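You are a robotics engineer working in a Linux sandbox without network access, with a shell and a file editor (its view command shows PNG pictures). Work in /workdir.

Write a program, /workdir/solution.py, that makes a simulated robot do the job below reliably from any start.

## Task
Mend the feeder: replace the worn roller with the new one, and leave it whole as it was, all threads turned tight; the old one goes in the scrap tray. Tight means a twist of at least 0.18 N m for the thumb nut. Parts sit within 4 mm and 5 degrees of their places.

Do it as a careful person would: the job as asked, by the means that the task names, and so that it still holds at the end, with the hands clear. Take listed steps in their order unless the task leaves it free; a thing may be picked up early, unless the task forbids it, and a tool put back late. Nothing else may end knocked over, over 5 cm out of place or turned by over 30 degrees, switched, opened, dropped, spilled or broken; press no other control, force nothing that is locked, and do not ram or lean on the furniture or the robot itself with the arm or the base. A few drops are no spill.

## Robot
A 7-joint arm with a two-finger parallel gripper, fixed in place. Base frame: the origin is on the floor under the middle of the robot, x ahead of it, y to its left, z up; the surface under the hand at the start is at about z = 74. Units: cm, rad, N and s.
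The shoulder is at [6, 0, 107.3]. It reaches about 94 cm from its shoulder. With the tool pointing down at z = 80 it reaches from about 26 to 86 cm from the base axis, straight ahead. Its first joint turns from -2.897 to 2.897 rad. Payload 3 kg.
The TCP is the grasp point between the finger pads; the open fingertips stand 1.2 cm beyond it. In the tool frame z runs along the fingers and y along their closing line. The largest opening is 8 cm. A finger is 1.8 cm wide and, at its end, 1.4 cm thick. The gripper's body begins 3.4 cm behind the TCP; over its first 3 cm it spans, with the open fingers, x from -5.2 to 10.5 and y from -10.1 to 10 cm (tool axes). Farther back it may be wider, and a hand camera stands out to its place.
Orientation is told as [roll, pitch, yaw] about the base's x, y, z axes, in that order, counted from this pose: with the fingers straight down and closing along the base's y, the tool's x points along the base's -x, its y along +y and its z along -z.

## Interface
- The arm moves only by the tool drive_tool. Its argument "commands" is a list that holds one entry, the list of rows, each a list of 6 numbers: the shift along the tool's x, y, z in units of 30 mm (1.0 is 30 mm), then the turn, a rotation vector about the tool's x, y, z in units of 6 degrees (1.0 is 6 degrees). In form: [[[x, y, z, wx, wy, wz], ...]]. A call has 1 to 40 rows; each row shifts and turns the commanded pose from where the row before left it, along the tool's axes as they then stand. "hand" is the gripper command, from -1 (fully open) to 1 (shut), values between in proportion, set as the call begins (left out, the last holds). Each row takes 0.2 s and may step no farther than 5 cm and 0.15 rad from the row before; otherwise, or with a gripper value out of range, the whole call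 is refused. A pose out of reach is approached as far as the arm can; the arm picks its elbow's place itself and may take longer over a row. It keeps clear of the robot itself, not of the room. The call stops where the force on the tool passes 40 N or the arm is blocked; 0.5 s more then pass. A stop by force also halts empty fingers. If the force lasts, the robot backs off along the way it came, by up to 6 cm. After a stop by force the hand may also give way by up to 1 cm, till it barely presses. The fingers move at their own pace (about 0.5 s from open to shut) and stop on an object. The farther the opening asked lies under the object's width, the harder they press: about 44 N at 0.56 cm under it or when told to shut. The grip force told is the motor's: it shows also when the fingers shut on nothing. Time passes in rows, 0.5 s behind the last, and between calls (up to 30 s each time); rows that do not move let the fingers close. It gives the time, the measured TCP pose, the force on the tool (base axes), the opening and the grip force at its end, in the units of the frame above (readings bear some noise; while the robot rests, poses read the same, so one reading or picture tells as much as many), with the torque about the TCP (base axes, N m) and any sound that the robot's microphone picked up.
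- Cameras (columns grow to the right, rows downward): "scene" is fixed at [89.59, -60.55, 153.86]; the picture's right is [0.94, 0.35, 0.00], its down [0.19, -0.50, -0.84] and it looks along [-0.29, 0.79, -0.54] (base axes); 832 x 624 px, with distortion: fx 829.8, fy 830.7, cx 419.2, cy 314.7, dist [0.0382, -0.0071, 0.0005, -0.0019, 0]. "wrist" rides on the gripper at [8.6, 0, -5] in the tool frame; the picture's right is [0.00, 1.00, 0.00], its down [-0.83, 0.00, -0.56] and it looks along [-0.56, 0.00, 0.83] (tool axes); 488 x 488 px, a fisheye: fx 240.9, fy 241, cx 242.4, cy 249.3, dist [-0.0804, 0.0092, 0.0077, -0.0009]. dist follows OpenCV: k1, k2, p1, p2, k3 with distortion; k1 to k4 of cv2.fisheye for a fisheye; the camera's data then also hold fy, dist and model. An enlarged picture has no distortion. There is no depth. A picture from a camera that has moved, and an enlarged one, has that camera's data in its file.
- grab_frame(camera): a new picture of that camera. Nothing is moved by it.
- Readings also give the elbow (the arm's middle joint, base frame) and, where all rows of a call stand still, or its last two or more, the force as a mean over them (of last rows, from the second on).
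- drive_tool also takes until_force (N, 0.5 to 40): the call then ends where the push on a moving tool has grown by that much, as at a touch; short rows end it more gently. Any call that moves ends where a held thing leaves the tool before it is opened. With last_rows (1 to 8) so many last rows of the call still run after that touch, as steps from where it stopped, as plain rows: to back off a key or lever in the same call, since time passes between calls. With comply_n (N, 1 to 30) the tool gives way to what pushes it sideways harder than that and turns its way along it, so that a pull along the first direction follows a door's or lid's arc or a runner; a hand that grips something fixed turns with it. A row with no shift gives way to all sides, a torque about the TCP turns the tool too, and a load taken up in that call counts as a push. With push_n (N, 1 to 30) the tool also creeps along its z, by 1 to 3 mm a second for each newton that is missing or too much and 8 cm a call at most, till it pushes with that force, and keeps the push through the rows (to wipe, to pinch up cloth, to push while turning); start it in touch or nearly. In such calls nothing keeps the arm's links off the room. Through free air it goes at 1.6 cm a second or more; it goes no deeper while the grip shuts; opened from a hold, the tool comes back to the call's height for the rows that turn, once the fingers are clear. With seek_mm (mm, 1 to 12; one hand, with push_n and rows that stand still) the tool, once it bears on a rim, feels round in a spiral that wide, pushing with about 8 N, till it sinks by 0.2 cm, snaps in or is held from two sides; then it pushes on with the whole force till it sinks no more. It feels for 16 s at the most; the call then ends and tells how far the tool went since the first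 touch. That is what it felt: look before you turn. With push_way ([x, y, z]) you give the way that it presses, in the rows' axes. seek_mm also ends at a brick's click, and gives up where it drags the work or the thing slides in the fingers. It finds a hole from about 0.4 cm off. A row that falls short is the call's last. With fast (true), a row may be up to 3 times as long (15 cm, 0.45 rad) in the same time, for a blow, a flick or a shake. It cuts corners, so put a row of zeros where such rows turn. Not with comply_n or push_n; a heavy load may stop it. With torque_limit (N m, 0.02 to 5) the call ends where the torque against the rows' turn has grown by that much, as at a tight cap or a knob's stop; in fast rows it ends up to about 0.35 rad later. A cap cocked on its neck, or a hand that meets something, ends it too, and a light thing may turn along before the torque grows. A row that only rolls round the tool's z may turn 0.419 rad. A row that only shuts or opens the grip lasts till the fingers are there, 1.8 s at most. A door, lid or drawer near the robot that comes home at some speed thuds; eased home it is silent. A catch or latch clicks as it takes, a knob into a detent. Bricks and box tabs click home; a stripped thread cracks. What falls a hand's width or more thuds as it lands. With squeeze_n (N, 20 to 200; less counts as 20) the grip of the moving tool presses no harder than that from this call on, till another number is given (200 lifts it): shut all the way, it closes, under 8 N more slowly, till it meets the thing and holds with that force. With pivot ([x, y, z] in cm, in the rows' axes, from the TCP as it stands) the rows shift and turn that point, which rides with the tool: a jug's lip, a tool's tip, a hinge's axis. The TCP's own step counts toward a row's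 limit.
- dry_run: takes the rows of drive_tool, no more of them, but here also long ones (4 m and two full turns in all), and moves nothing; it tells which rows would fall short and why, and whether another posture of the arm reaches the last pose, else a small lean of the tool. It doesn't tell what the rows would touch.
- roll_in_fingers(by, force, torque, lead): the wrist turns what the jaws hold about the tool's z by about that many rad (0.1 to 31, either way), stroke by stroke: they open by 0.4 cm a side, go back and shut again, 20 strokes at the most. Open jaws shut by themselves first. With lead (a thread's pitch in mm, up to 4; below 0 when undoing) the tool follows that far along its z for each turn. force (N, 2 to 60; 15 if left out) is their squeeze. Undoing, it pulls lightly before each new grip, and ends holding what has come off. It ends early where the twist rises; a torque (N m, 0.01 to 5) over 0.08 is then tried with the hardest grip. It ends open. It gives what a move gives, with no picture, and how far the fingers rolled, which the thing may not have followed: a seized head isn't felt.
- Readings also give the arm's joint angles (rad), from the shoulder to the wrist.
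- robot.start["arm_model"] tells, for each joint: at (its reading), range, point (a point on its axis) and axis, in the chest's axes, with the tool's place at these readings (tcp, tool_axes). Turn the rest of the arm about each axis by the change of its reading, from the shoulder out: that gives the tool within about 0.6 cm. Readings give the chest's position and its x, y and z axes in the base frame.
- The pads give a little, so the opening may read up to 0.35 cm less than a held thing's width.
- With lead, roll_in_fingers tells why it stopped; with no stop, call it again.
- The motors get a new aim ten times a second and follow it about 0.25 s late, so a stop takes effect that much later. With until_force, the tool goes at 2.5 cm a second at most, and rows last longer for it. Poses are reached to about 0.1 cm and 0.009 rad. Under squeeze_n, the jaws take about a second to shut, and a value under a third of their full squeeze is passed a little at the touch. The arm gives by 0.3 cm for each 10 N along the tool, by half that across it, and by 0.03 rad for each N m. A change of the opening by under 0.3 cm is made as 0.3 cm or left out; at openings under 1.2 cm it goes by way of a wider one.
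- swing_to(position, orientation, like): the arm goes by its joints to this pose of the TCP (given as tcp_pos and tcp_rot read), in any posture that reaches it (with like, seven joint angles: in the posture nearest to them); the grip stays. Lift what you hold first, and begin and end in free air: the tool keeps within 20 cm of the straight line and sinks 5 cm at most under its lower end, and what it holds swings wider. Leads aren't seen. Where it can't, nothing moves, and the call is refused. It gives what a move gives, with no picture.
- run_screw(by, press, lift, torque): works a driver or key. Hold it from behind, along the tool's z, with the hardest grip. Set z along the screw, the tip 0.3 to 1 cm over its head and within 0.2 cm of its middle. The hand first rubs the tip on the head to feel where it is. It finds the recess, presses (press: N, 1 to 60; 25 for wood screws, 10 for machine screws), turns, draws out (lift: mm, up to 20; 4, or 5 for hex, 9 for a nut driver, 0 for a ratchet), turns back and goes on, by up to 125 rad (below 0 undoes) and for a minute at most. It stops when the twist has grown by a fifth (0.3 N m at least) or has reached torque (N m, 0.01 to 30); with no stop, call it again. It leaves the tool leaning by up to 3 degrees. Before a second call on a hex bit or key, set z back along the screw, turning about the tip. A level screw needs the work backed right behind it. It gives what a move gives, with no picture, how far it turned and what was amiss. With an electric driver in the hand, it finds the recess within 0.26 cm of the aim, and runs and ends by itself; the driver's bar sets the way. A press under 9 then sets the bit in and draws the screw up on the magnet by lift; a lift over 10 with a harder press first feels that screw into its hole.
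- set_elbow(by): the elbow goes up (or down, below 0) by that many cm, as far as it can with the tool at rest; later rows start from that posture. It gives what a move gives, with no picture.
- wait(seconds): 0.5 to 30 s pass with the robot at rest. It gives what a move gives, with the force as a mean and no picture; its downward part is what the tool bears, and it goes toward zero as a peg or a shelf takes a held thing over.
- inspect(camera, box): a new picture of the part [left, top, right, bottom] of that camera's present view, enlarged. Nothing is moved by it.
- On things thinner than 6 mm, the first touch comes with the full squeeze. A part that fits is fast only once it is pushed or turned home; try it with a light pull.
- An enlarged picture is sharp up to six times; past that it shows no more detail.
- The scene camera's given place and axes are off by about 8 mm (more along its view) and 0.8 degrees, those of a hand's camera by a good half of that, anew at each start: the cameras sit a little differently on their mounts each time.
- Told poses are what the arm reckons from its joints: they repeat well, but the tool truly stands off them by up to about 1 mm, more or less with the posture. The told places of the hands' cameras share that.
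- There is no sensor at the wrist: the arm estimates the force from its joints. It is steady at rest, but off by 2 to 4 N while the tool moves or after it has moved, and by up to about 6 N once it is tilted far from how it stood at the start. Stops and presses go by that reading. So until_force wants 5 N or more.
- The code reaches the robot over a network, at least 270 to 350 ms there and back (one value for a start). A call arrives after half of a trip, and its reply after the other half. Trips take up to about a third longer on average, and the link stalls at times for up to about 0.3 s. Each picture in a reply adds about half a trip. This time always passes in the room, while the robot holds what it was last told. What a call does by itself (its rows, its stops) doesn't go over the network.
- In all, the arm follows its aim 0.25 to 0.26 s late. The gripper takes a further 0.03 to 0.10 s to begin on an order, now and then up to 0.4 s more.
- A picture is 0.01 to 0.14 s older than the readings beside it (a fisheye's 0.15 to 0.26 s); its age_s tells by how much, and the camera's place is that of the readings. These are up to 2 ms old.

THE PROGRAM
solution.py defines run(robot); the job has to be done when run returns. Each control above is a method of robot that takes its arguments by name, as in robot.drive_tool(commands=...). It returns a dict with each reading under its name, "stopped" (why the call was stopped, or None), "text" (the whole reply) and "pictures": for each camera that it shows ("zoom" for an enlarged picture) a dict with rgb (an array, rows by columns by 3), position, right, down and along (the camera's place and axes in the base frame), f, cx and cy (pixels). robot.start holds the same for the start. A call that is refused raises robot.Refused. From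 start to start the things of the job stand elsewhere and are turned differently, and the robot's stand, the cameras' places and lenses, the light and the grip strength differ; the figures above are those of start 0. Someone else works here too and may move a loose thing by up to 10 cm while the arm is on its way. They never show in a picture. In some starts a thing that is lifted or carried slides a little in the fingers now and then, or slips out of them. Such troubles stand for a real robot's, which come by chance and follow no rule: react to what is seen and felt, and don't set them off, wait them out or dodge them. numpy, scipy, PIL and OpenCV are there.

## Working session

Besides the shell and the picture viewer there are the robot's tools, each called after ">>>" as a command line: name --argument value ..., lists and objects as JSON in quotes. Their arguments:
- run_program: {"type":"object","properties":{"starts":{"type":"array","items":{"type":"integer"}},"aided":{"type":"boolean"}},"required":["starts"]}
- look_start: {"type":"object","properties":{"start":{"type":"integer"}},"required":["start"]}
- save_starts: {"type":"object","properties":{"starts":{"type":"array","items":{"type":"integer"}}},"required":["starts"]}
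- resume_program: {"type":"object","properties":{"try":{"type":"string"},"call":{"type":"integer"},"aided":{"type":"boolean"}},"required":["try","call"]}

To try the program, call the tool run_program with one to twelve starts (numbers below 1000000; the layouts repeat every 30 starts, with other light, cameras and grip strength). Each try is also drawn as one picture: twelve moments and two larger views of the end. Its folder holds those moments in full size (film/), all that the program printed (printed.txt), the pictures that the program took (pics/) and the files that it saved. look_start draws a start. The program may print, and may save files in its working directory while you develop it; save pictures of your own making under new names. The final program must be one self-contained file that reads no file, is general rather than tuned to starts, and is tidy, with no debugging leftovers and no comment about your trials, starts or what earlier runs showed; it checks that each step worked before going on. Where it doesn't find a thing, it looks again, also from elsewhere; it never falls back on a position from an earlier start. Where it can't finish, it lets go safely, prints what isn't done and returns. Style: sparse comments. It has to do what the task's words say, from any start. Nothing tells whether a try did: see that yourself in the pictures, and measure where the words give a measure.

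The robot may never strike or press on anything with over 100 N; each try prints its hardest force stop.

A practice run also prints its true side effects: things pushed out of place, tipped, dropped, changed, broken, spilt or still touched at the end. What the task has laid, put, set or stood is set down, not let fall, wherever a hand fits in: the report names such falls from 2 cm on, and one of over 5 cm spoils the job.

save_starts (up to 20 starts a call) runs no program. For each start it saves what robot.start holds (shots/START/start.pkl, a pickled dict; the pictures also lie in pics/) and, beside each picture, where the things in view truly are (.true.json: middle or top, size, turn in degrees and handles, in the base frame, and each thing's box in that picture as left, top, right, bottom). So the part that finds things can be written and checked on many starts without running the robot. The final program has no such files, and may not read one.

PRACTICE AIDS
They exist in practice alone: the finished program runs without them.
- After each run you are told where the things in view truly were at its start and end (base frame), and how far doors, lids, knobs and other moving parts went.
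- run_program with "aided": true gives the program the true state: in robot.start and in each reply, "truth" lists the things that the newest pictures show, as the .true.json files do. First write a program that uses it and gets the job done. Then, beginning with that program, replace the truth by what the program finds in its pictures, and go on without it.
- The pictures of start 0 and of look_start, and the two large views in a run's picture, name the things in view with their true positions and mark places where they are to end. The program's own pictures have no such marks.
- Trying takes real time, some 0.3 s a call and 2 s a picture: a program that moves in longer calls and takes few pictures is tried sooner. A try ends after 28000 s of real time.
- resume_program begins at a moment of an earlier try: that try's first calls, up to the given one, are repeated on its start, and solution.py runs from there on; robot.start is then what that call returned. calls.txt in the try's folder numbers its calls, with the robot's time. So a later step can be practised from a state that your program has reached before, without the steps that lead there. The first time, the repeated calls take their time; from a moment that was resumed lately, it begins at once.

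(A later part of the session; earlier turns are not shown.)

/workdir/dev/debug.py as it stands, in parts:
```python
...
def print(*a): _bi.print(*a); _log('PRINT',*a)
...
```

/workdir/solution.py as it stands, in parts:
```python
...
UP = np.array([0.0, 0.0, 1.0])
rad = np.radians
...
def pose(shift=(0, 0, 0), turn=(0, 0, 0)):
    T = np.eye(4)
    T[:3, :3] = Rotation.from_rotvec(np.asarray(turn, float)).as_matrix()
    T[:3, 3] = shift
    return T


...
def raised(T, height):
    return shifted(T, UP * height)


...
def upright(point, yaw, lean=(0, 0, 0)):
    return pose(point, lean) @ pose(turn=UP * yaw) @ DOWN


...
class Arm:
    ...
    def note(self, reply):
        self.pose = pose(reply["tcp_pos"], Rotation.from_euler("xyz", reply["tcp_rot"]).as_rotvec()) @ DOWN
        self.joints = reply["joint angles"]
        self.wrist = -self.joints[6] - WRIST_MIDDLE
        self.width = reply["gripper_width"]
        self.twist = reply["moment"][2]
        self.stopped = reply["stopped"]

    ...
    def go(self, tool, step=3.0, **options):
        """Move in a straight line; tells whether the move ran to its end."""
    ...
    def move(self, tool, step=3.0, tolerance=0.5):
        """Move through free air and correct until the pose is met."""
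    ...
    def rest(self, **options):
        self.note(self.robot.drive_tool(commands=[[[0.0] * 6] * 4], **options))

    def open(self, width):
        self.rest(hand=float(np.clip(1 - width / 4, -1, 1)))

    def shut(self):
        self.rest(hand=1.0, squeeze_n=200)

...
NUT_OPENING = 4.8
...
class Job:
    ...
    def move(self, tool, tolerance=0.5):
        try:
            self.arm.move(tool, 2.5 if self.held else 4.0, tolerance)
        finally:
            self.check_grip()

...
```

View /workdir/dev/m.png

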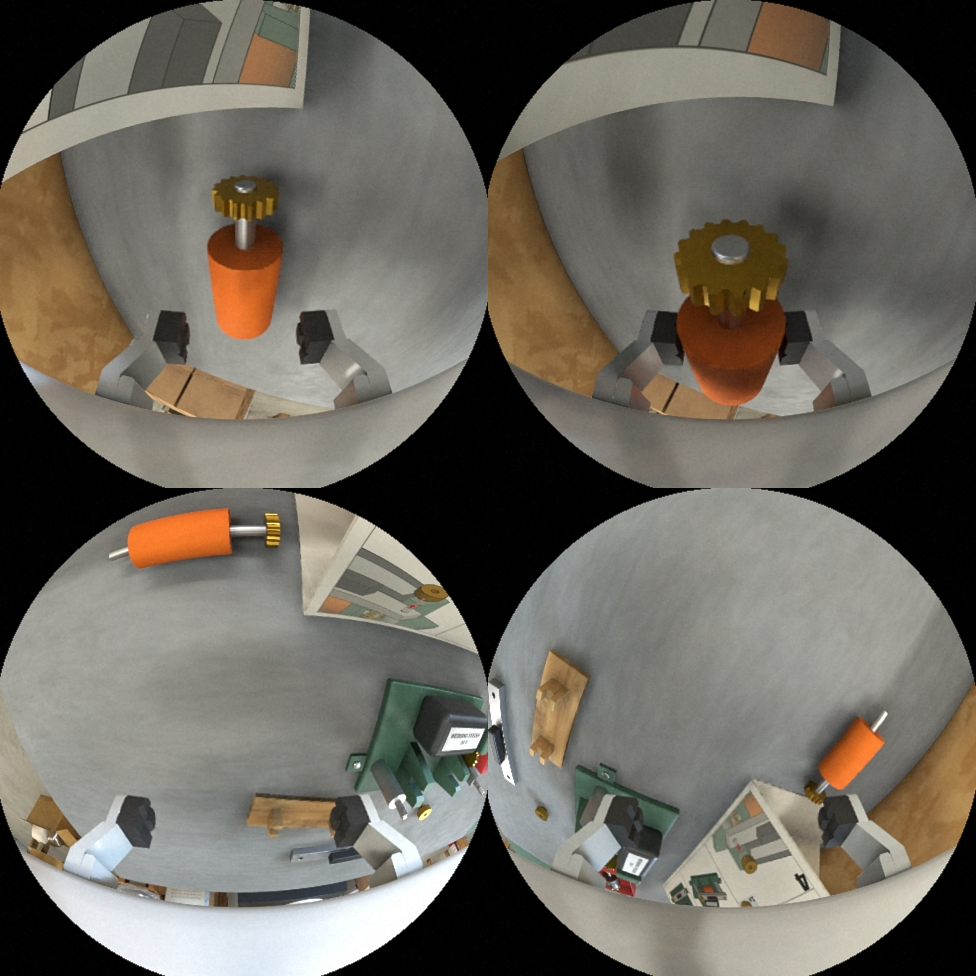

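```bash
cd /workdir && awk '{print $4}' runs/059_start528/calls.txt | sort | uniq -c; grep -n "roll_in" runs/059_start528/calls.txt | awk '{printf "%s(%s) ", $1,$2}'; echo; awk '{c=substr($4,1,1); printf "%s", c} END{print ""}' runs/059_start528/calls.txt | fold -w 150
```

```text
    488 drive_tool
     81 grab_frame
     10 roll_in_fingers
42:42(162.8) 45:45(229.2) 48:48(295.4) 228:228(690.5) 231:231(743.0) 234:234(806.4) 237:237(820.3) 325:325(954.1) 413:413(1089.8) 502:502(1226.4) 
dgdgdgdgdgdgdgdgddgdgdgdgdgdgdgdgdgddgdgdrgdrgdrgddddgddgdddddgddgdgdgdgdgdddddddgdddgdddddgddgdgdgdgdgdddddddgdddgdddddggddgdgdgdgdgddgdddddgdddgdddd
dgddgddgdgdgdgdgddgdddddgdddgdddddddgddgddgdgdgdgdgddgdddddgddgddddgddgddgdgdrgdrgdrgdrddddddddddddddddddddddddddddddddddddddddddddddddddddddddddddddd
ddddddddddddddddddddddgdrdddddddddddddddddddddddddddddddddddddddddddddddddddddddddddddddddddddddddddddddddddddgdrddddddddddddddddddddddddddddddddddddd
ddddddddddddddddddddddddddddddddddddddddddddddddgddrdddddddddddddddddddddddddddddddddddddddddddddddddddddddddddddddddddddddddddgd
```

View /workdir/runs/059_start528/film.png

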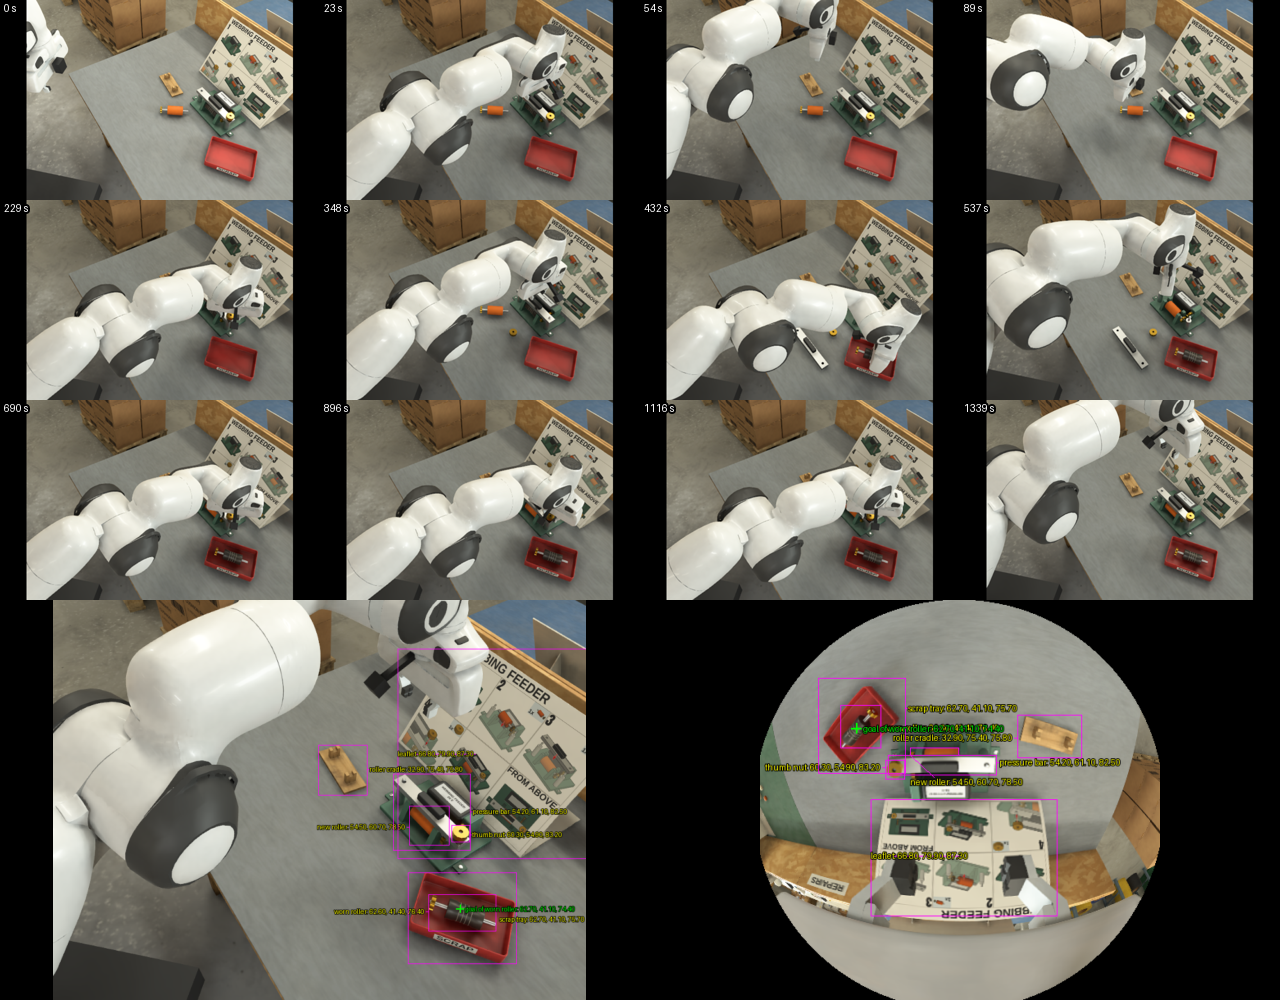

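```bash
cd /workdir && cat dev/tight_test.py; for d in runs/059_*; do echo -n "$d "; awk '{c=substr($4,1,1); printf "%s", c} END{print ""}' $d/calls.txt | grep -oE "rd{15,}" | awk '{printf "%d ", length($0)}'; echo; done;  for d in runs/042_* runs/044_*; do echo -n "$d "; awk '{c=substr($4,1,1); printf "%s", c} END{print ""}' $d/calls.txt | grep -oE "rd{12,}" | awk '{printf "%d ", length($0)}'; echo; done
```

```text
"""Replace the worn roller of the webbing feeder. Units: cm, rad, N. Poses are 4 x 4 matrices."""
from collections import namedtuple
from contextlib import suppress
from functools import lru_cache
from itertools import product

import cv2
import numpy as np
from scipy import ndimage
from scipy.spatial import ConvexHull
from scipy.spatial.transform import Rotation

BENCH = 74.0
UP = np.array([0.0, 0.0, 1.0])
rad = np.radians
norm = np.linalg.norm
inv = np.linalg.inv


# ---------------------------------------------------------------- geometry

def pose(shift=(0, 0, 0), turn=(0, 0, 0)):
    T = np.eye(4)
    T[:3, :3] = Rotation.from_rotvec(np.asarray(turn, float)).as_matrix()
    T[:3, 3] = shift
    return T


def on_bench(x, y, yaw=0.0, height=0.0):
    return pose((x, y, BENCH + height), (0, 0, yaw))


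def carry(T, points):
    return np.asarray(points, float) @ T[:3, :3].T + T[:3, 3]


def shifted(T, shift):
    return pose(shift) @ T


def raised(T, height):
    return shifted(T, UP * height)


def unit(v):
    return np.asarray(v, float) / (norm(v) + 1e-12)


def wrap(angle):
    return (angle + np.pi) % (2 * np.pi) - np.pi


def heading(T):
    return np.arctan2(T[1, 0], T[0, 0])


def bearing(point):
    return np.arctan2(point[1], point[0])


def turn_of(T):
    return Rotation.from_matrix(T[:3, :3]).as_rotvec()


def gap(A, B):
    return norm(A[:3, 3] - B[:3, 3])


def mismatch(A, B):
    return gap(A, B) + 5 * norm(turn_of(inv(A) @ B))


def angle(a, b):
    return np.arctan2(norm(np.cross(a, b)), np.dot(a, b))


def tilt(T):
    return angle(T[:3, 2], UP)


def spun(T, turn):
    return pose(T[:3, 3]) @ pose(turn=UP * turn) @ pose(-T[:3, 3]) @ T


def grid(*axes):
    return np.stack(np.meshgrid(*axes, indexing="ij"), -1).reshape(-1, len(axes))


def span(reach, step):
    n = int(round(reach / step))
    return np.arange(-n, n + 1) * step


def cube(reach, step):
    return grid(*[span(reach, step)] * 3)


def box(x, y, z, bevel=0.0):
    corners = np.array(list(product(x, y, z)), float)
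    if not bevel:
        return corners
    signs = np.sign(corners - corners.mean(0))
    ways = np.array([unit(w) for w in product((0, 0.5, 1), repeat=3) if max(w) == 1])
    return ((corners - signs * bevel)[:, None] + signs[:, None] * ways * bevel).reshape(-1, 3)


def rod(axis, ends, radius, at=(0, 0), sides=32):
    a = np.arange(sides) * 2 * np.pi / sides
    ring = np.c_[at[0] + radius * np.cos(a), at[1] + radius * np.sin(a)]
    return np.vstack([np.insert(ring, axis, end, 1) for end in ends])


class Part:
    """A convex solid or a flat mark; its outline is matched in pictures with the given weight."""

    def __init__(self, corners, colour=None, weight=1.0):
        self.corners = np.unique(np.round(corners, 5), axis=0)
        self.colour = colour
        self.weight = weight if colour else 0.0
        self.middle = self.corners.mean(0)
        self.low, self.high = self.corners.min(0), self.corners.max(0)
        self.solid = (self.high - self.low).min() > 1e-3
        solid = self.corners if self.solid else np.vstack([self.corners, self.middle + 0.01])
        self.planes = np.unique(ConvexHull(solid).equations.round(5), axis=0)

    def entry(self, eye, rays):
        """How far along each ray the part begins (inf for a miss)."""
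        slope = rays @ self.planes[:, :3].T
        slope[np.abs(slope) < 1e-9] = 1e-9
        t = -(self.planes[:, :3] @ eye + self.planes[:, 3]) / slope
        near = np.where(slope < 0, t, -np.inf).max(1)
        far = np.where(slope > 0, t, np.inf).min(1)
        return np.where((near < far) & (near > 0), near, np.inf)

    def distance(self, points):
        return (points @ self.planes[:, :3].T + self.planes[:, 3]).max(-1)

    def outline(self, eye, spacing):
        """Points and tangents of the outline seen from eye, spacing rad apart."""
        rays = self.corners - eye
        ahead = unit((rays / norm(rays, axis=1, keepdims=True)).mean(0))
        side = unit(np.cross(ahead, np.eye(3)[np.abs(ahead).argmin()]))
        flat = rays @ np.c_[side, np.cross(ahead, side)] / np.maximum(rays @ ahead, 0.05)[:, None]
        ring = self.corners[cv2.convexHull(flat.astype(np.float32) * 100, returnPoints=False)[:, 0]]
        steps = np.roll(ring, -1, 0) - ring
        sight = ring + steps / 2 - eye
        angles = norm(np.cross(steps, sight), axis=1) / (sight ** 2).sum(1) + 1e-9
        ends = np.cumsum(angles)
        marks = np.arange(spacing / 2, ends[-1], spacing)
        k = np.searchsorted(ends, marks)
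        points = ring[k] + steps[k] * (1 - (ends[k] - marks) / angles[k])[:, None]
        return points, steps[k] / norm(steps[k], axis=1, keepdims=True)

    def skin(self, step):
        """Points that cover the surface."""
        points = [self.corners]
        hull = ConvexHull(self.corners)
        for a, b, c in self.corners[hull.simplices]:
            n = int(max(norm(a - b), norm(b - c), norm(c - a)) / step) + 1
            mix = grid(np.arange(n + 1), np.arange(n + 1))
            mix = mix[mix.sum(1) <= n] / n
            points.append(a + mix @ np.array([b - a, c - a]))
        points = np.vstack(points)
        return points[np.unique(np.round(points / (0.7 * step)), axis=0, return_index=True)[1]]


def clearance(points, things, limit=3.0):
    """The least distance from the points to the things, up to limit."""
    least = limit
    for parts, T in things:
        local = carry(inv(T), points)
        low, high = local.min(0) - limit, local.max(0) + limit
        for part in parts:
            if part.solid and (part.high > low).all() and (part.low < high).all():
                near = local[((local > part.low - limit) & (local < part.high + limit)).all(1)]
                if len(near):
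                    least = min(least, part.distance(near).min())
    return least


def room_for(points, things, limit):
    return min(clearance(points, things, limit), points[:, 2].min() - BENCH)


# ---------------------------------------------------------------- the things, each in its own frame

STUD_X = 8.8
STUD_TOP = 9.5
SEATS = {
    "worn roller": pose((0, 0, 4.5)),
    "new roller": pose((0, 0, 4.5)),
    "bar": pose((0, 0, 7.6)),
    "nut": pose((STUD_X, 0, 9.2)),
}


def cheek(sx, sy):
    profile = [(0.6, 1.2), (3.4, 1.2), (2.0, 6.9), (0.9, 6.9), (0.6, 6.1)]
    return Part([(sx * x, sy * y, z) for x in (3.7, 5.1) for y, z in profile], "green", 0.3)


def roller_parts(colour):
    return [
        Part(rod(0, (-3.4, 3.4), 2.0), colour),
        Part(rod(0, (-5.8, 6.8), 0.5, sides=16), "steel", 0.5),
        Part(rod(0, (5.85, 6.6), 1.53), "brass", 0.5),
    ]


@lru_cache(None)
def hand_parts(width):
    """Palm and fingers in the tool frame."""
    parts = [Part(np.vstack([box((-2.0, 2.0), (-10.1, 10.1), (-3.6,)), box((-2.9, 2.9), (-10.1, 10.1), (-11,))]))]
    for s in (-1, 1):
        y = s * (width / 2 + np.array([0.0, 1.4, 1.0, 2.7]))
        parts.append(Part(box((-0.9, 0.9), y[:2], (-0.9, 1.1))))
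        parts.append(Part(np.vstack([box((-1.0, 1.0), (y[2], y[1]), (-0.3,)), box((-1.1, 1.1), y[2:], (-2.1, -3.6))])))
    return parts


WRIST_PARTS = [
    Part(box((-5.3, -2.9), (-2.2, 2.2), (-8.8, -4.7))),
    Part([(x, y, z) for x, z in ((9.3, -4.6), (11.3, -7.1), (9.0, -8.9), (7.1, -6.2)) for y in (-1.6, 1.6)]),
    Part(box((2.9, 9.0), (-1.5, 1.5), (-10, -7))),
    Part(box((-4.6, 4.6), (-9, 9), (-22, -11))),
]

MODELS = {
    "feeder": [
        Part(box((-10.5, 10.5), (-4.5, 10.5), (0, 1.2), 0.2), "green"),
        Part(box((-5.85, 4.95), (4.55, 9.95), (1.2, 6.2), 0.8), "dark", 0.5),
        Part(box((-4.73, 3.84), (5.82, 8.68), (6.27,)), "white", 2.0),
        Part(box((5.0, 7.2), (5.05, 9.45), (1.2, 7.0), 0.3), "green", 0.5),
        Part(rod(0, (5.8, 6.6), 1.75, (3.35, 4.6)), "brass", 0.2),
        *[Part(box((10.5 * s, 12.7 * s), (-1.2, 1.2), (0, 0.5)), "green", 0.5) for s in (-1, 1)],
        *[Part(rod(2, (1.2, 6.9), 1.1, (STUD_X * s, 0)), "steel", 0.3) for s in (-1, 1)],
        *[Part(rod(2, (6.9, STUD_TOP), 0.4, (STUD_X * s, 0), 12), "steel", 0.3) for s in (-1, 1)],
        *[cheek(sx, sy) for sx in (-1, 1) for sy in (-1, 1)],
    ],
    "bar": [
        Part(box((-10.4, 10.4), (-1.6, 1.6), (-0.7, 0.7)), "steel"),
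        Part(box((-3.5, 3.5), (-0.9, 0.9), (0.4, 2.5), 0.3), "dark"),
        *[Part(rod(2, (z,), 0.48, (STUD_X * s, 0)), "hole") for s in (-1, 1) for z in (-0.7, 0.7)],
    ],
    "nut": [
        Part(rod(2, (-0.35, 0.9), 1.56), "brass"),
        Part(rod(2, (-0.9, -0.35), 0.9), "brass", 0.3),
        Part(rod(2, (0.9,), 1.565), "crease", 0.5),
        Part(rod(2, (-0.9,), 0.905), "crease", 0.3),
        *[Part(rod(2, (z,), 0.41), "hole") for z in (-0.9, 0.9)],
    ],
    "new roller": roller_parts("orange"),
    "worn roller": roller_parts("dark"),
    "tray": [
        Part(box((-9, 9), (-6, 6), (0, 3.5), 0.3), "red"),
    ],
    "cradle": [
        Part(box((-7.5, 7.5), (-3, 3), (0, 0.8)), "wood"),
        *[Part(box((3.7 * s, 5.1 * s), (-1.5, 1.5), (0.8, 3.6)), "wood", 0.1) for s in (-1, 1)],
    ],
    "board": [
        Part([(x, y, z) for x in (-21, 21) for y, z in ((0, 0), (13.4, 26.5), (13.7, 26.3), (0.3, 0))], "paper"),
    ],
}

# What blocks the hand and the sight.
SOLIDS = dict(MODELS)
SOLIDS["feeder"] = [
    *MODELS["feeder"],
    Part(box((-5.85, 4.95), (4.55, 9.95), (1.2, 6.2))),
    *[Part(rod(2, (6.9, STUD_TOP), 0.8, (STUD_X * s, 0), 12)) for s in (-1, 1)],
]
SOLIDS["tray"] = [
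    Part(box((-9, 9), (-6, 6), (0, 0.4))),
    *[Part(box((8.2 * s, 9 * s), (-6, 6), (0, 3.5))) for s in (-1, 1)],
    *[Part(box((-9, 9), (5.2 * s, 6 * s), (0, 3.5))) for s in (-1, 1)],
]
SOLIDS["board"] = [Part([(x, y, z) for x in (-21, 21) for y, z in ((0, 0), (13.4, 26.5), (19, 0))])]

WHOLE_FEEDER = MODELS["feeder"] + [
    Part(carry(SEATS[name], part.corners), part.colour, part.weight)
    for name in ("bar", "nut", "worn roller") for part in MODELS[name]
]

# The telling colour, the radius of its patch, its weight against the outline, and the least evidence for a sighting.
Look = namedtuple("Look", "colour radius weight least")
LOOKS = {
    "feeder": Look("green", 9.0, 0.5, 0.5),
    "tray": Look("red", 8.0, 0.5, 0.6),
    "cradle": Look("wood", 5.0, 0.5, 0.6),
    "new roller": Look("orange", 2.4, 0.5, 0.55),
    "worn roller": Look("dark", 2.4, 0.5, 0.35),
    "bar": Look("dark", 2.0, 0.2, 0.46),
    "nut": Look("brass", 1.4, 0.5, 0.48),
}

# For things that stay upright: the height of that patch and the yaws to tell apart.
STANDING = {"feeder": (2.0, 360), "tray": (2.0, 180), "cradle": (0.8, 180)}


@lru_cache(None)
def thing_skin(name):
    return np.vstack([part.skin(0.8) for part in MODELS[name] if part.solid])


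def length(name):
    return np.ptp(thing_skin(name)[:, 0])


# ---------------------------------------------------------------- vision

LYING = (1, 1, 1e-3, 1e-4, 1e-4, 0.2)
FREE = (1, 1, 1, 0.3, 0.3, 0.3)
ON_STUD = (1e-3, 1e-3, 0.5, 1e-4, 1e-4, 1e-4)
IN_HAND = (1, 0.1, 1, 0.003, 0.3, 0.005)


def first(pair):
    return pair[0]


def ramp(x, zero, one):
    return np.clip((x - zero) / (one - zero), 0, 1)


def likeness(rgb, colour, white):
    """How well colours suit a material; they are scaled so that the bench is (1, 1, 1), and clip at white."""
    hsv = cv2.cvtColor(np.ascontiguousarray(rgb, np.float32), cv2.COLOR_RGB2HSV)
    h, s, v = (hsv[..., 0] + 60) % 360 - 60, hsv[..., 1], hsv[..., 2]
    greenish = ramp(h, 90, 115) * ramp(h, 205, 180)
    if colour == "green":
        return greenish * ramp(s, 0.07, 0.15) * ramp(v, 0.08, 0.15)
    if colour == "red":
        return ramp(h, -22, -12) * ramp(h, 14, 8) * ramp(s, 0.3, 0.45) * ramp(v, 0.15, 0.25)
    if colour == "orange":
        return ramp(h, 10, 15) * ramp(h, 33, 28) * ramp(s, 0.52, 0.66) * ramp(v, 0.3, 0.5)
    if colour == "brass":
        hue = ramp(h, 28, 35) * ramp(h, 75, 62) * ramp(s + ramp(h, 40, 48) / 4, 0.48, 0.6) * ramp(v, 0.1, 0.2)
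        level = rgb / white
        glare = ramp(level[..., :2].min(-1), 0.86, 0.93) * (0.4 + 0.6 * ramp(level[..., 1] - level[..., 2], 0.05, 0.15))
        return np.maximum(hue, glare)
    if colour == "wood":
        return ramp(h, 22, 27) * ramp(h, 42, 37) * ramp(s, 0.25, 0.35) * ramp(s, 0.72, 0.6)
    if colour == "paper":
        return ramp(h, 5, 20) * ramp(h, 85, 65) * ramp(s, 0.04, 0.08) * ramp(s, 0.33, 0.25) * ramp(v, 0.45, 0.7)
    if colour == "dark":
        grey = ramp(s * v, 0.16, 0.09) * (1 - greenish * ramp(s, 0.14, 0.3))
        reddened = ramp(abs(h - 5), 25, 15) * ramp(s, 0.56, 0.42)
        return ramp(v, 1.05, 0.45) * np.maximum(grey, reddened) * ramp(v, 0.02, 0.06)
    if colour == "crease":
        return np.full(h.shape, 0.5)
    if colour == "hole":
        return ramp(v, 1.8, 0.0)
    if colour == "white":
        return ramp(v, 0.6, 1.4) * ramp(s, 0.25, 0.12)
    if colour == "steel":
        return ramp(s, 0.4, 0.2)
    return ramp(s, 0.16, 0.09) * ramp(v, 0.3, 0.45) * ramp(v, 1.7, 1.45)


class View:
    """A picture with its camera; mount is the error of the camera's told place."""

    def __init__(self, picture, mount=None, cover=()):
        self.lens = picture
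        self.fisheye = picture.get("model") == "fisheye"
        self.told = np.eye(4)
        self.told[:3] = np.c_[picture["right"], picture["down"], picture["along"], picture["position"]]
        self.told[:3, :3] = Rotation.from_matrix(self.told[:3, :3]).as_matrix()
        self.mount = np.eye(4) if mount is None else mount
        self.cover = list(cover)
        rgb = cv2.GaussianBlur(picture["rgb"].astype(np.float32), (0, 0), 0.6)
        self.rows, self.columns = rgb.shape[:2]
        ground = rgb[:300:3, ::3] if self.fisheye else rgb[self.rows // 3::4, ::4]
        ground = ground.reshape(-1, 3)
        top = ground.max(1)
        grey = ground[(top > 45) & (top < 240) & (ground.min(1) > 0.7 * top)]
        self.white = 255 / (np.median(grey, 0) if len(grey) > 50 else np.full(3, 128, np.float32))
        self.rgb = rgb * self.white / 255
        self.maps = {}
        self.ghosts = []

    @property
    def camera(self):
        return self.told @ self.mount

    def map(self, colour):
        if colour not in self.maps:
            self.maps[colour] = likeness(self.rgb, colour, self.white)
        return self.maps[colour]

    def bent(self, a):
        k, a2 = self.lens["dist"], a * a
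        return a * (1 + a2 * (k[0] + a2 * (k[1] + a2 * (k[2] + a2 * k[3]))))

    def compare(self, earlier, ghosts):
        """Map what differs from an earlier picture from the same place; ghosts account for some of it."""
        lens, angles = self.lens, np.linspace(0, 1.5, 200)
        pixels = grid(np.arange(self.rows), np.arange(self.columns))[:, ::-1]
        flat = (pixels - (lens["cx"], lens["cy"])) / (lens["f"], lens["fy"])
        r = norm(flat, axis=1, keepdims=True) + 1e-9
        a = np.interp(r, self.bent(angles), angles)
        points = carry(self.camera, 38 * np.c_[flat / r * np.sin(a), np.cos(a)])
        old = earlier.read(earlier.rgb, earlier.project(points).reshape(self.rows, self.columns, 2))
< truncated lines 405-1299 >
....arm.pose @ inv(self.grasp.tool)
            if abs(self.arm.width - self.grasp.size) > 0.45:
                self.lose(name)
                self.let_go(self.grasp.size + RELEASE)
                raise Trouble(f"the {name} slipped out of the fingers")

    def feel(self):
        """Measure how the held thing sits in the fingers now."""
        name, tool, view = self.held, self.arm.pose, self.look()

        def settle(x, z, pitch):
            guess = tool @ pose((x, 0, z), (0, pitch, 0)) @ inv(self.grasp.tool)
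            return fit([view], MODELS[name], guess, IN_HAND, (12, 8, 5, 3, 2, 2), self.things(name), tool)

        T, share = settle(0, 0, 0)
        if share < 0.55:
            slides = grid((0, -0.7, 0.7), (0, -0.4, 0.4, 0.9), rad([0, -12, 12]))
            T, share = max((settle(*slide) for slide in slides), key=lambda result: result[1])
        if share > 0.35:
            self.grasp = self.grasp._replace(tool=inv(T) @ tool)
            self.places[name] = T

    def plan(self, name, goals=()):
        detours = [(cost + 8, T) for cost, T in self.free_places(name)]
        return best_grasp(self.arm, name, self.places[name], [*goals, *detours], self.things(name))

    def pick(self, name, goals=()):
        """Take a thing with a grasp that also suits one of the goals, or else a free place on the bench."""
        if self.held:
            self.park()
        for looks in range(5):
            plan = self.plan(name, goals)
            if plan is None:
                self.lose(name)
                raise Trouble(f"the hand cannot get at the {name}")
            grasp, tool = plan
            hover = backed(tool, 5)
            if looks and gap(hover, self.arm.pose) < 1.5 and norm(turn_of(inv(hover) @ self.arm.pose)) < 0.3:
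                break
            self.arm.open(grasp.opening)
            self.approach(tool, hover)
            if self.in_seat(name):
                break
            self.find(name)
        self.arm.open(grasp.opening)
        self.approach(tool, hover, 0.12)
        self.ease(tool)
        if gap(self.arm.pose, tool) < 0.35:
            self.arm.shut()
        if abs(self.arm.width - grasp.size) > 0.3:
            self.arm.blocked.append(tool)
            self.let_go(grasp.opening)
            self.lose(name)
            raise Trouble(f"the {name} was missed")
        self.lift(name, grasp)

    def lift(self, name, grasp):
        self.held, self.grasp = name, grasp
        here = self.arm.pose
        ways_out = [out(here, height) for out in (raised, backed) for height in np.arange(1.0, 8.0, 0.5)]
        clear = next((T for T in ways_out if self.room(T) > 1.2 and self.passable([T])), raised(here, 6))
        if not self.ease(clear, 18, 0.5):
            self.arm.blocked.append(here)
            self.ease(here)
            self.let_go(grasp.opening)
            self.lose(name)
            raise Trouble(f"the {name} is caught")
        self.feel()

    def let_go(self, opening):
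        self.arm.open(opening)
        self.held = None
        self.ease(backed(self.arm.pose, 5), 12, 0.5)

    def bring(self, goals, height):
        """Carry the held thing to above the best of the goals; returns that goal, or None if the grasp suits none."""
        goals = stations(self.held, goals)
        for looks in range(4):
            _, tool, goal = best_release(self.arm, goals, self.grasp, self.things(self.held))
            if tool is None:
                return None
            if looks and gap(raised(tool, height), self.arm.pose) < 1.5:
                break
            self.approach(tool, raised(tool, height))
            self.feel()
        return goal

    def set_down(self, goal):
        name = self.held
        self.travel(raised(goal @ self.grasp.tool, 1.5), 0.2)
        self.ease(raised(goal @ self.grasp.tool, -0.6), 7, 0.3)
        if self.places[name][2, 3] > goal[2, 3] + 0.6:
            self.shunned.append(goal[:3, 3])
            self.ease(raised(self.arm.pose, 4), 15)
            raise Trouble(f"something is in the way of the {name}")
        self.let_go(self.grasp.size + RELEASE)
        self.places[name] = goal
        if "roller" not in name and tilt(goal) > 0.05:
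            self.lose(name)
        self.find(name)

    def free_places(self, name):
        """Costed poses for a part on bare stretches of the bench in front of the feeder."""
        feeder, skin, view = self.places["feeder"], thing_skin(name), self.overview
        spaces = []
        for x, y, yaw in grid(span(24, 3), np.arange(-25.0, -8.0, 2.0), [0] if name == "nut" else rad([0, 60, -60])):
            T = feeder @ pose((x, y, -skin[:, 2].min()), UP * yaw)
            points = carry(T, skin[::5])
            room = min([clearance(points, self.things(name), 6.0), *[norm(T[:3, 3] - p) - 5 for p in self.shunned]])
            bare = np.nan_to_num(view.shows("bench", points * (1, 1, 0) + UP * BENCH)).mean()
            if room > 2.0:
                cost = gap(T, self.seat(name)) / 15 + 3 * ramp(room, 6, 2) + 4 * ramp(bare, 0.9, 0.5) + abs(yaw)
                spaces.append((cost, yaw, T))
        spaces.sort(key=first)
        places = []
        for lean, extra in RESTS[name].items():
            rest = pose(turn=(rad(lean), 0, 0))
            rest = raised(rest, skin[:, 2].min() - carry(rest, skin)[:, 2].min())
            turns = ([0] if lean == 0 else range(0, 360, 30)) if name == "nut" else (0, 180)
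            chosen = [space for yaw in {s[1] for s in spaces} for space in [s for s in spaces if s[1] == yaw][:6]]
            places += [(cost + extra + 4 * height, raised(spun(T @ rest, rad(turn)), height))
                       for cost, _, T in chosen for turn in turns for height in (0, 0.5, 1)]
        return places

    def park(self):
        goal = self.bring(self.free_places(self.held), 3)
        if goal is None:
            raise Trouble(f"there is no room for the {self.held}")
        self.set_down(goal)

    def fetch(self, name, goals, height):
        """Get a part to above one of its goals, with fresh grasps by way of the bench where needed."""
        for _ in range(5):
            if self.held != name:
                self.pick(name, goals)
            goal = self.bring(goals, height)
            if goal is not None:
                return goal
            self.park()
        raise Trouble(f"no grasp on the {name} suits its place")

    # ---- the nut

    def nut_grasp(self, height):
        """The tool on the stud's axis, as it is turned now, to hold the nut that far above its seat."""
        return upright(raised(self.seat("nut"), height + 0.5)[:3, 3], heading(self.arm.pose @ DOWN))

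    def nut_height(self):
        view, seat = self.look(), self.seat("nut")
        self.places["nut"] = max((fit([view], MODELS["nut"], raised(seat, height), ON_STUD, others=self.things("nut"))
                                  for height in np.arange(0, 1, 0.25)), key=lambda result: result[1])[0]
        self.check("nut", [view], 0.0)
        if "nut" in self.lost or not self.in_seat("nut"):
            self.let_go(NUT_OPENING)
            raise Trouble("the nut is not on the stud")
        return float(np.clip(self.places["nut"][2, 3] - seat[2, 3], 0, THREAD))

    def reach_nut(self):
        self.arm.open(NUT_OPENING)
        self.travel(self.lookout(*OVER_NUT), 0.12)
        if not self.ease(self.nut_grasp(self.nut_height())):
            self.let_go(NUT_OPENING)
            raise Trouble("the fingers do not get round the nut")

    def unscrew(self):
        self.reach_nut()
        for _ in range(10):
            height = self.nut_height()
            self.move(self.nut_grasp(height), 0.15)
            if height > THREAD - 0.15:
                self.arm.shut()
                if self.arm.ease(raised(self.arm.pose, 0.8), 10, 0.2):
                    return self.lift("nut", GRASPS["nut"][0])
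                self.arm.open(NUT_OPENING)
                self.move(self.nut_grasp(height), 0.15)
            self.arm.roll(-np.clip((THREAD - height) / PITCH, 0.5, 2))
            if self.arm.width < NUT_OPENING - 1:
                return self.lift("nut", GRASPS["nut"][0])
        self.let_go(NUT_OPENING)
        raise Trouble("the nut does not come off")

    def tighten(self):
        """Turn the nut on in small steps with the hardest grip; returns the twist that it has borne."""
        self.arm.open(NUT_OPENING)
        self.move(upright(self.nut_grasp(0)[:3, 3], heading(self.places["feeder"]) + rad(150)), 0.1)
        self.arm.rest()
        slack = self.arm.twist
        self.arm.shut()
        for _ in range(40):
            self.arm.go(self.arm.aim @ pose(turn=UP * 0.03))
            self.arm.rest()
            if self.arm.twist - slack > TIGHT + 0.05:
                break
        strained = self.arm.twist
        self.arm.open(NUT_OPENING)
        return strained - self.arm.twist

    # ---- the steps

    def prepare(self):
        """Take stock, and clear the feeder of what has fallen on it."""
        if not self.held:
            self.take_stock()
            for name in ("bar", "nut"):
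                if name in self.places and not self.in_seat(name) and self.on_feeder(name) and self.plan(name):
                    self.pick(name)
                    self.park()

    def take_off(self, name):
        self.need(name)
        if self.in_seat(name):
            self.unscrew() if name == "nut" else self.pick(name)
        if self.held:
            self.park()

    def scrap(self):
        name = "worn roller"
        if not self.in_tray(name):
            goals = [(norm((x, y)) / 2, self.places["tray"] @ pose((x, y, 2.4), UP * yaw) @ pose((-0.5, 0, 0)))
                     for x in (0, -1, 1) for y in (0, -1, 1) for yaw in (0, np.pi)]
            self.set_down(self.fetch(name, goals, 4))
            self.find("tray")
        if not self.in_tray(name):
            raise Trouble("the worn roller is not in the tray")

    def refit(self, name, height=0.0):
        """Lower a part onto its seat, or that far above it, and let it go."""
        self.need(name)
        if self.in_seat(name):
            return
        depth, misses = SEATING[name]
        seat = raised(self.seat(name), height)
        goals = [(0.0, seat), (4.0, spun(seat, np.pi))] if name == "bar" else [(0.0, seat)]
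        goal = self.fetch(name, goals, depth + 1.3)
        for x, y, turn in misses:
            aim = shifted(spun(goal, turn), self.places["feeder"][:3, :3] @ (x, y, 0))
            self.move(raised(aim @ self.grasp.tool, depth + 0.4), 0.07)
            self.ease(raised(aim @ self.grasp.tool, -0.3), 10, 0.25)
            self.feel()
            if self.places[name][2, 3] < seat[2, 3] + 0.25:
                self.let_go(self.grasp.size + RELEASE)
                self.places[name] = goal
                self.find(name)
                if not self.in_seat(name):
                    raise Trouble(f"the {name} does not sit right")
                return
            self.ease(raised(self.arm.pose, seat[2, 3] + depth + 0.5 - self.places[name][2, 3]), 18)
        self.park()
        raise Trouble(f"the {name} does not go into its place")

    def screw_on(self):
        self.refit("nut", THREAD - 0.05)
        self.reach_nut()
        for _ in range(10):
            height = self.nut_height()
            self.move(self.nut_grasp(height), 0.15)
            if self.arm.roll(min(height / PITCH + 0.5, 2)) and self.tighten() > TIGHT:
                break
        else:
            self.let_go(NUT_OPENING)
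            raise Trouble("the nut does not get tight")
        self.let_go(NUT_OPENING)
        if self.nut_height() > 0.2:
            raise Trouble("the nut is not down on the bar")

    def withdraw(self):
        """Set down what is still held and take the hand away."""
        try:
            if self.held:
                self.park()
        finally:
            if self.held:
                self.arm.ease(raised(self.arm.pose, BENCH - self.arm.pose[2, 3]))
                self.let_go(8.0)
            if "feeder" in self.places:
                self.travel(self.lookout(*OVERVIEW))


def run(robot):
    job = Job(robot)
    steps = [
        ("find the feeder", job.survey),
        ("take the thumb nut off", lambda: job.take_off("nut")),
        ("take the pressure bar off", lambda: job.take_off("bar")),
        ("lay the worn roller in the scrap tray", job.scrap),
        ("fit the new roller", lambda: job.refit("new roller")),
        ("put the pressure bar back", lambda: job.refit("bar")),
        ("screw the thumb nut on tight", job.screw_on),
    ]
    setbacks = 0
    while steps and setbacks < 6:
        text, step = steps[0]
        try:
            if step != job.survey:
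                job.prepare()
            step()
            steps, setbacks = steps[1:], 0
        except Exception as trouble:
            print(f"Trying to {text}: {trouble}.")
            setbacks += 1
    try:
        job.withdraw()
    except Exception as trouble:
        print(f"Withdrawing: {trouble}.")
    print("Not done: " + "; ".join(text for text, _ in steps) + "." if steps else "The feeder is mended.")


def run(robot):
    robot.start.setdefault("chest position",[0,0,107.3]); robot.start.setdefault("arm_model",{"point":[[6,0,0]]})
    class R:
        start=dict(robot.drive_tool(commands=[[[0.0]*6]]),**{"chest position":[0,0,107.3],"arm_model":{"point":[[6,0,0]]}})
        def __getattr__(s,n): return getattr(robot,n)
    a=Arm(R())
    def nut():
        t=[t for t in robot.grab_frame(camera='wrist')['truth'] if t['name']=='thumb nut' and 'centre' in t]
        return t[0]
    n=nut(); print('end',n['yaw'],n['centre'])
    T=upright(np.array(n['centre'])+UP*0.5, heading(a.pose@DOWN)+rad(50))
    a.open(NUT_OPENING); a.move(raised(T,6),3,0.1); a.ease(T)
    for tq in (0.18,0.2,0.3,0.45):
        r=robot.roll_in_fingers(by=1.0,lead=1.25,force=40,torque=tq); a.note(r); a.aim=a.pose
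        print(tq,r['stopped'],[l for l in r['text'].splitlines() if 'rolled' in l],nut()['yaw'])
        a.open(NUT_OPENING); a.move(T,3,0.1)
    a.move(raised(T,6))
runs/059_start311 36 86 
runs/059_start386 80 
runs/059_start446 
runs/059_start510 
runs/059_start513 34 
runs/059_start520 
runs/059_start528 86 86 86 76 
runs/059_start529 44 
runs/059_start530 87 20 
runs/059_start531 39 
runs/059_start532 40 
runs/059_start533 74 
runs/042_start181 18 26 
runs/042_start182 24 
runs/042_start183 38 
runs/042_start190 44 
runs/042_start194 18 22 
runs/042_start196 63 
runs/042_start204 34 
runs/042_start205 84 
runs/042_start206 56 
runs/042_start207 26 
runs/042_start208 38 
runs/042_start209 21 
runs/044_start300 14 
runs/044_start304 19 
runs/044_start305 64 
runs/044_start306 42 
runs/044_start307 23 
runs/044_start308 66 
runs/044_start309 19 
runs/044_start311 
runs/044_start312 44 
runs/044_start313 87 14 
runs/044_start315 50 
runs/044_start317 35 
```

```bash
cd /workdir && cat src/*.py > solution.py && cat >> solution.py <<'E'


def run(robot):
    class R:
        start=dict(robot.drive_tool(commands=[[[0.0]*6]]),**{"chest position":[0,0,107.3],"arm_model":{"point":[[6,0,0]]}})
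        def __getattr__(s,n): return getattr(robot,n)
    a=Arm(R())
    def nut():
        t=[t for t in robot.grab_frame(camera='wrist')['truth'] if t['name']=='thumb nut' and 'centre' in t]
        return t[0]
    n=nut(); print('now',n['yaw'],n['centre'])
    for rnd in range(2):
        a.open(NUT_OPENING); a.move(upright(np.array(n['centre'])+UP*0.5, rad(-45+150)),3,0.1)
        a.rest(); slack=a.twist; a.shut(); out=[round(a.twist-slack,2)]; ys=[]
        for k in range(40):
            a.go(a.aim@pose(turn=UP*0.03)); a.rest(); out.append(round(a.twist-slack,2))
            if k%8==7: ys.append(nut()['yaw'])
        r=robot.drive_tool(commands=[[[0.0]*6]*4])
        st=a.twist; a.open(NUT_OPENING)
        print('slack',slack,'grip',r['grasp_force'],out,'drop',round(st-a.twist,2),ys,nut()['yaw'])
    T=a.aim
    for tq in (0.18,0.2,0.3,0.45):
        r=robot.roll_in_fingers(by=1.0,lead=1.25,force=40,torque=tq); a.note(r); a.aim=a.pose
        print(tq,r['stopped'],[l for l in r['text'].splitlines() if 'rolled' in l],nut()['yaw'])
        a.open(NUT_OPENING); a.move(T,3,0.1)
    a.move(raised(T,6))
E
```

```text
(no output)
```

>>> resume_program --try "059_start528" --call 237 --aided true

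```text
start 528: the program ran to its end; ended at 1142 s after 204 calls; force stops 0; side effects: none; picture: runs/060_start528/film.png
truly, at the start (base frame, cm): new roller middle [37.3, 58.9, 76.0], turned -172.0 degrees; pressure bar middle [54.1, 61.2, 82.5], turned -45.0 degrees; thumb nut middle [60.3, 54.9, 83.2], turned -45.0 degrees; worn roller middle [54.4, 60.8, 78.5], turned -45.0 degrees; scrap tray top [62.6, 41.1, 74.4], turned -10.0 degrees
truly, at the end (base frame, cm): new roller middle [54.5, 60.7, 78.5], turned -45.0 degrees; pressure bar middle [54.2, 61.1, 82.5], turned -45.0 degrees; thumb nut middle [60.3, 54.9, 83.2], turned -82.0 degrees; worn roller middle [62.6, 41.4, 76.4], turned 170.0 degrees; scrap tray top [62.7, 41.1, 74.4], turned -10.0 degrees; scrap tray middle [62.7, 41.1, 75.7], turned -10.0 degrees; leaflet middle [66.8, 79.9, 87.3], turned -46.0 degrees; roller cradle middle [32.9, 75.4, 75.8], turned -54.0 degrees
now -72.0 [60.3, 54.9, 83.2]
slack -0.16 grip 25.3 [-0.01, 0.13, -0.12, 0.01, -0.27, -0.07, -0.18, -0.06, -0.15, -0.19, 0.13, 0.36, 0.1, 0.21, 0.28, 0.16, -0.03, 0.17, 0.22, -0.1, 0.03, 0.19, -0.06, -0.11, -0.23, -0.14, -0.13, 0.07, 0.26, 0.55, 0.31, 0.18, 0.4, 0.3, 0.12, 0.25, 0.38, 0.06, 0.29, 0.02, 0.18] drop 0.1 [-73.0, -76.0, -77.0, -78.0, -79.0] -79.0
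slack -0.03 grip 24.7 [0.01, 0.02, 0.25, 0.04, 0.04, -0.25, -0.12, -0.21, -0.14, -0.4, -0.06, 0.0, 0.03, -0.03, -0.26, -0.12, -0.19, -0.19, -0.24, -0.05, 0.07, -0.15, 0.08, -0.19, 0.01, -0.27, -0.25, -0.27, -0.42, 0.05, 0.05, 0.12, 0.08, 0.01, 0.08, 0.0, 0.13, -0.08, 0.15, -0.09, 0.1] drop 0.22 [-79.0, -80.0, -80.0, -81.0, -81.0] -81.0
0.18 the twist at the wrist rose to the torque asked for ['fingers rolled: 0.035'] -81.0
0.2 the twist at the wrist rose to the torque asked for ['fingers rolled: 0.157'] -81.0
0.3 the twist at the wrist rose to the torque asked for ['fingers rolled: 0.192'] -81.0
0.45 None ['fingers rolled: 0.995'] -82.0
```

```bash
cd /workdir && cat src/*.py > solution.py && cat >> solution.py <<'E'


def run(robot):
    class R:
        start=dict(robot.drive_tool(commands=[[[0.0]*6]]),**{"chest position":[0,0,107.3],"arm_model":{"point":[[6,0,0]]}})
        def __getattr__(s,n): return getattr(robot,n)
    a=Arm(R())
    tr=robot.grab_frame(camera='wrist')['truth']
    def nut():
        t=[t for t in robot.grab_frame(camera='wrist')['truth'] if t['name']=='thumb nut' and 'centre' in t]
        return t[0]
    n=nut(); print('now',n['yaw'],n['centre'])
    def many(tag,k=8):
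        rs=[robot.drive_tool(commands=[[[0.0]*6]*4]) for _ in range(k)]
        print(tag,'Mz',[r['moment'][2] for r in rs],'grip',rs[-1]['grasp_force'],rs[-1]['gripper_width'],'F',rs[-1]['contact_force'],'M',rs[-1]['moment'])
        return rs[-1]
    a.open(NUT_OPENING); a.move(upright(np.array(n['centre'])+UP*0.5, rad(-45+150)),3,0.1)
    r=many('open'); print(r['text'])
    print('wait',[robot.wait(seconds=3)['moment'][2] for _ in range(5)])
    a.shut(); many('shut')
    for k in range(4):
        a.go(a.aim@pose(turn=UP*0.1)); many('turn %d'%k); print(nut()['yaw'])
    a.open(NUT_OPENING); many('open')
    a.move(raised(a.aim,6))
E
grep -n roll_in runs/059_start529/calls.txt | tail -2
```

```text
233:233 805.0 s roll_in_fingers
236:236 820.8 s roll_in_fingers
```

>>> resume_program --try "059_start528" --call 237 --aided true

```text
start 528: the program ran to its end; ended at 952 s after 77 calls; force stops 0; side effects: none; picture: runs/061_start528/film.png
truly, at the start (base frame, cm): new roller middle [37.3, 58.9, 76.0], turned -172.0 degrees; pressure bar middle [54.1, 61.2, 82.5], turned -45.0 degrees; thumb nut middle [60.3, 54.9, 83.2], turned -45.0 degrees; worn roller middle [54.4, 60.8, 78.5], turned -45.0 degrees; scrap tray top [62.6, 41.1, 74.4], turned -10.0 degrees
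truly, at the end (base frame, cm): new roller middle [54.5, 60.7, 78.5], turned -45.0 degrees; pressure bar middle [54.2, 61.1, 82.5], turned -45.0 degrees; thumb nut middle [60.3, 54.9, 83.2], turned -75.0 degrees; worn roller middle [62.6, 41.4, 76.4], turned 170.0 degrees; scrap tray top [62.7, 41.1, 74.4], turned -10.0 degrees; scrap tray middle [62.7, 41.1, 75.7], turned -10.0 degrees; leaflet middle [66.8, 79.9, 87.3], turned -46.0 degrees; roller cradle middle [32.9, 75.4, 75.8], turned -54.0 degrees
now -72.0 [60.3, 54.9, 83.2]
open Mz [-0.14, -0.14, -0.14, -0.13, -0.13, -0.14, -0.13, -0.14] grip 0.1 4.77 F [0.9, -0.5, 1.1] M [0.05, -0.19, -0.14]
time_s: 839.4
tcp_pos: [60.32, 54.96, 83.67]
tcp_rot: [-0.004, 0.004, 1.834]
contact_force: [0.9, -0.5, 1.1]
mean force: [0.82, -0.48, 1.15]
moment: [0.05, -0.19, -0.14]
gripper_width: 4.77
grasp_force: 0.1
joint angles: [0.6, 1.047, 0.319, 1.08, -0.323, 1.059, -0.908]
elbow: [30.4, 19.8, 116.28]
joints allow a turn about the tool's z of: [3.316, -2.967]
chest position: [0.01, -0.02, 107.32]
chest axes: [[1.0, 0.0, 0.0], [0.0, 1.0, 0.0], [0.0, 0.0, 1.0]]
wait [-0.13, -0.14, -0.14, -0.13, -0.15]
shut Mz [-0.09, -0.09, -0.26, -0.13, -0.21, -0.18, -0.05, -0.06] grip 25.2 3.15 F [0.6, -0.7, 1.7] M [0.08, -0.37, -0.06]
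turn 0 Mz [-0.12, -0.08, -0.01, -0.17, -0.09, 0.0, -0.15, 0.0] grip 24.9 3.13 F [-0.3, 1.7, 1.0] M [0.04, 0.09, 0.0]
-71.0
turn 1 Mz [0.22, 0.27, 0.14, 0.22, -0.03, 0.26, 0.17, 0.14] grip 24.5 3.07 F [-1.2, -3.6, 0.2] M [0.18, -0.26, 0.14]
-71.0
turn 2 Mz [0.08, 0.15, -0.05, 0.19, 0.02, 0.2, 0.19, 0.09] grip 25.0 3.09 F [0.1, -4.4, -0.3] M [0.08, -0.09, 0.09]
-74.0
turn 3 Mz [0.22, 0.3, 0.35, 0.12, 0.18, 0.08, 0.16, 0.22] grip 25.4 3.15 F [4.8, 1.8, 0.0] M [0.04, -0.15, 0.22]
-75.0
open Mz [0.04, 0.04, 0.05, 0.05, 0.04, 0.05, 0.04, 0.04] grip 0.0 4.83 F [0.5, 0.3, -0.6] M [0.09, -0.03, 0.04]
```

>>> resume_program --try "059_start529" --call 236 --aided true

```text
start 529: the program ran to its end; ended at 953 s after 78 calls; force stops 0; side effects: none; picture: runs/062_start529/film.png
truly, at the start (base frame, cm): new roller middle [41.2, 61.9, 76.0], turned 140.0 degrees; pressure bar middle [64.7, 50.6, 82.5], turned -45.0 degrees; thumb nut middle [70.9, 44.3, 83.2], turned -45.0 degrees; worn roller middle [65.1, 50.2, 78.5], turned -45.0 degrees; scrap tray top [75.9, 28.9, 74.4], turned -67.0 degrees; scrap tray middle [75.9, 28.9, 75.7], turned -67.0 degrees
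truly, at the end (base frame, cm): new roller middle [65.1, 50.1, 78.5], turned -45.0 degrees; pressure bar middle [64.7, 50.6, 82.5], turned -45.0 degrees; thumb nut middle [70.9, 44.3, 83.2], turned -82.0 degrees; worn roller middle [76.2, 28.9, 76.4], turned -67.0 degrees; scrap tray top [75.9, 28.9, 74.4], turned -67.0 degrees; scrap tray middle [75.9, 28.9, 75.7], turned -67.0 degrees; leaflet middle [84.5, 65.4, 87.3], turned -39.0 degrees; roller cradle middle [51.8, 68.3, 75.8], turned -38.0 degrees
now -83.0 [70.9, 44.3, 83.2]
open Mz [0.14, 0.15, 0.15, 0.13, 0.14, 0.14, 0.14, 0.14] grip 0.0 4.76 F [-0.2, 1.3, -0.2] M [-0.05, -0.05, 0.14]
time_s: 840.6
tcp_pos: [70.87, 44.25, 83.73]
tcp_rot: [0.0, 0.0, 1.833]
contact_force: [-0.2, 1.3, -0.2]
mean force: [-0.16, 1.32, -0.18]
moment: [-0.05, -0.05, 0.14]
gripper_width: 4.76
grasp_force: 0.0
joint angles: [0.443, 1.11, 0.288, 0.953, -0.288, 1.114, -1.127]
elbow: [33.7, 15.79, 114.32]
joints allow a turn about the tool's z of: [3.491, -2.618]
chest position: [-0.01, 0.01, 107.32]
chest axes: [[1.0, 0.0, 0.0], [0.0, 1.0, 0.0], [0.0, 0.0, 1.0]]
wait [0.15, 0.15, 0.14, 0.14, 0.14]
shut Mz [0.32, 0.38, 0.28, 0.33, 0.39, 0.38, 0.42, 0.39] grip 34.2 3.12 F [5.3, 4.4, -0.2] M [-0.23, -0.15, 0.39]
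turn 0 Mz [0.21, 0.1, 0.25, 0.26, 0.17, 0.28, 0.25, 0.23] grip 34.1 3.16 F [0.3, 2.4, -0.1] M [-0.15, -0.12, 0.23]
-83.0
turn 1 Mz [0.13, 0.08, 0.11, 0.09, 0.08, 0.06, 0.15, 0.2] grip 34.2 3.16 F [-0.6, 2.4, 0.7] M [-0.18, -0.27, 0.2]
-83.0
turn 2 Mz [0.1, 0.07, 0.09, 0.21, 0.2, 0.11, 0.09, 0.11] grip 33.6 3.08 F [-1.4, 0.6, 0.6] M [-0.11, -0.34, 0.11]
-82.0
turn 3 Mz [0.29, 0.42, 0.19, 0.34, 0.15, 0.46, 0.15, 0.14] grip 33.4 3.08 F [0.7, 3.5, -0.2] M [-0.25, 0.05, 0.14]
-82.0
open Mz [0.21, 0.21, 0.21, 0.21, 0.21, 0.21, 0.21, 0.22] grip 0.0 4.76 F [-1.0, 2.3, -0.5] M [-0.25, -0.13, 0.22]
```

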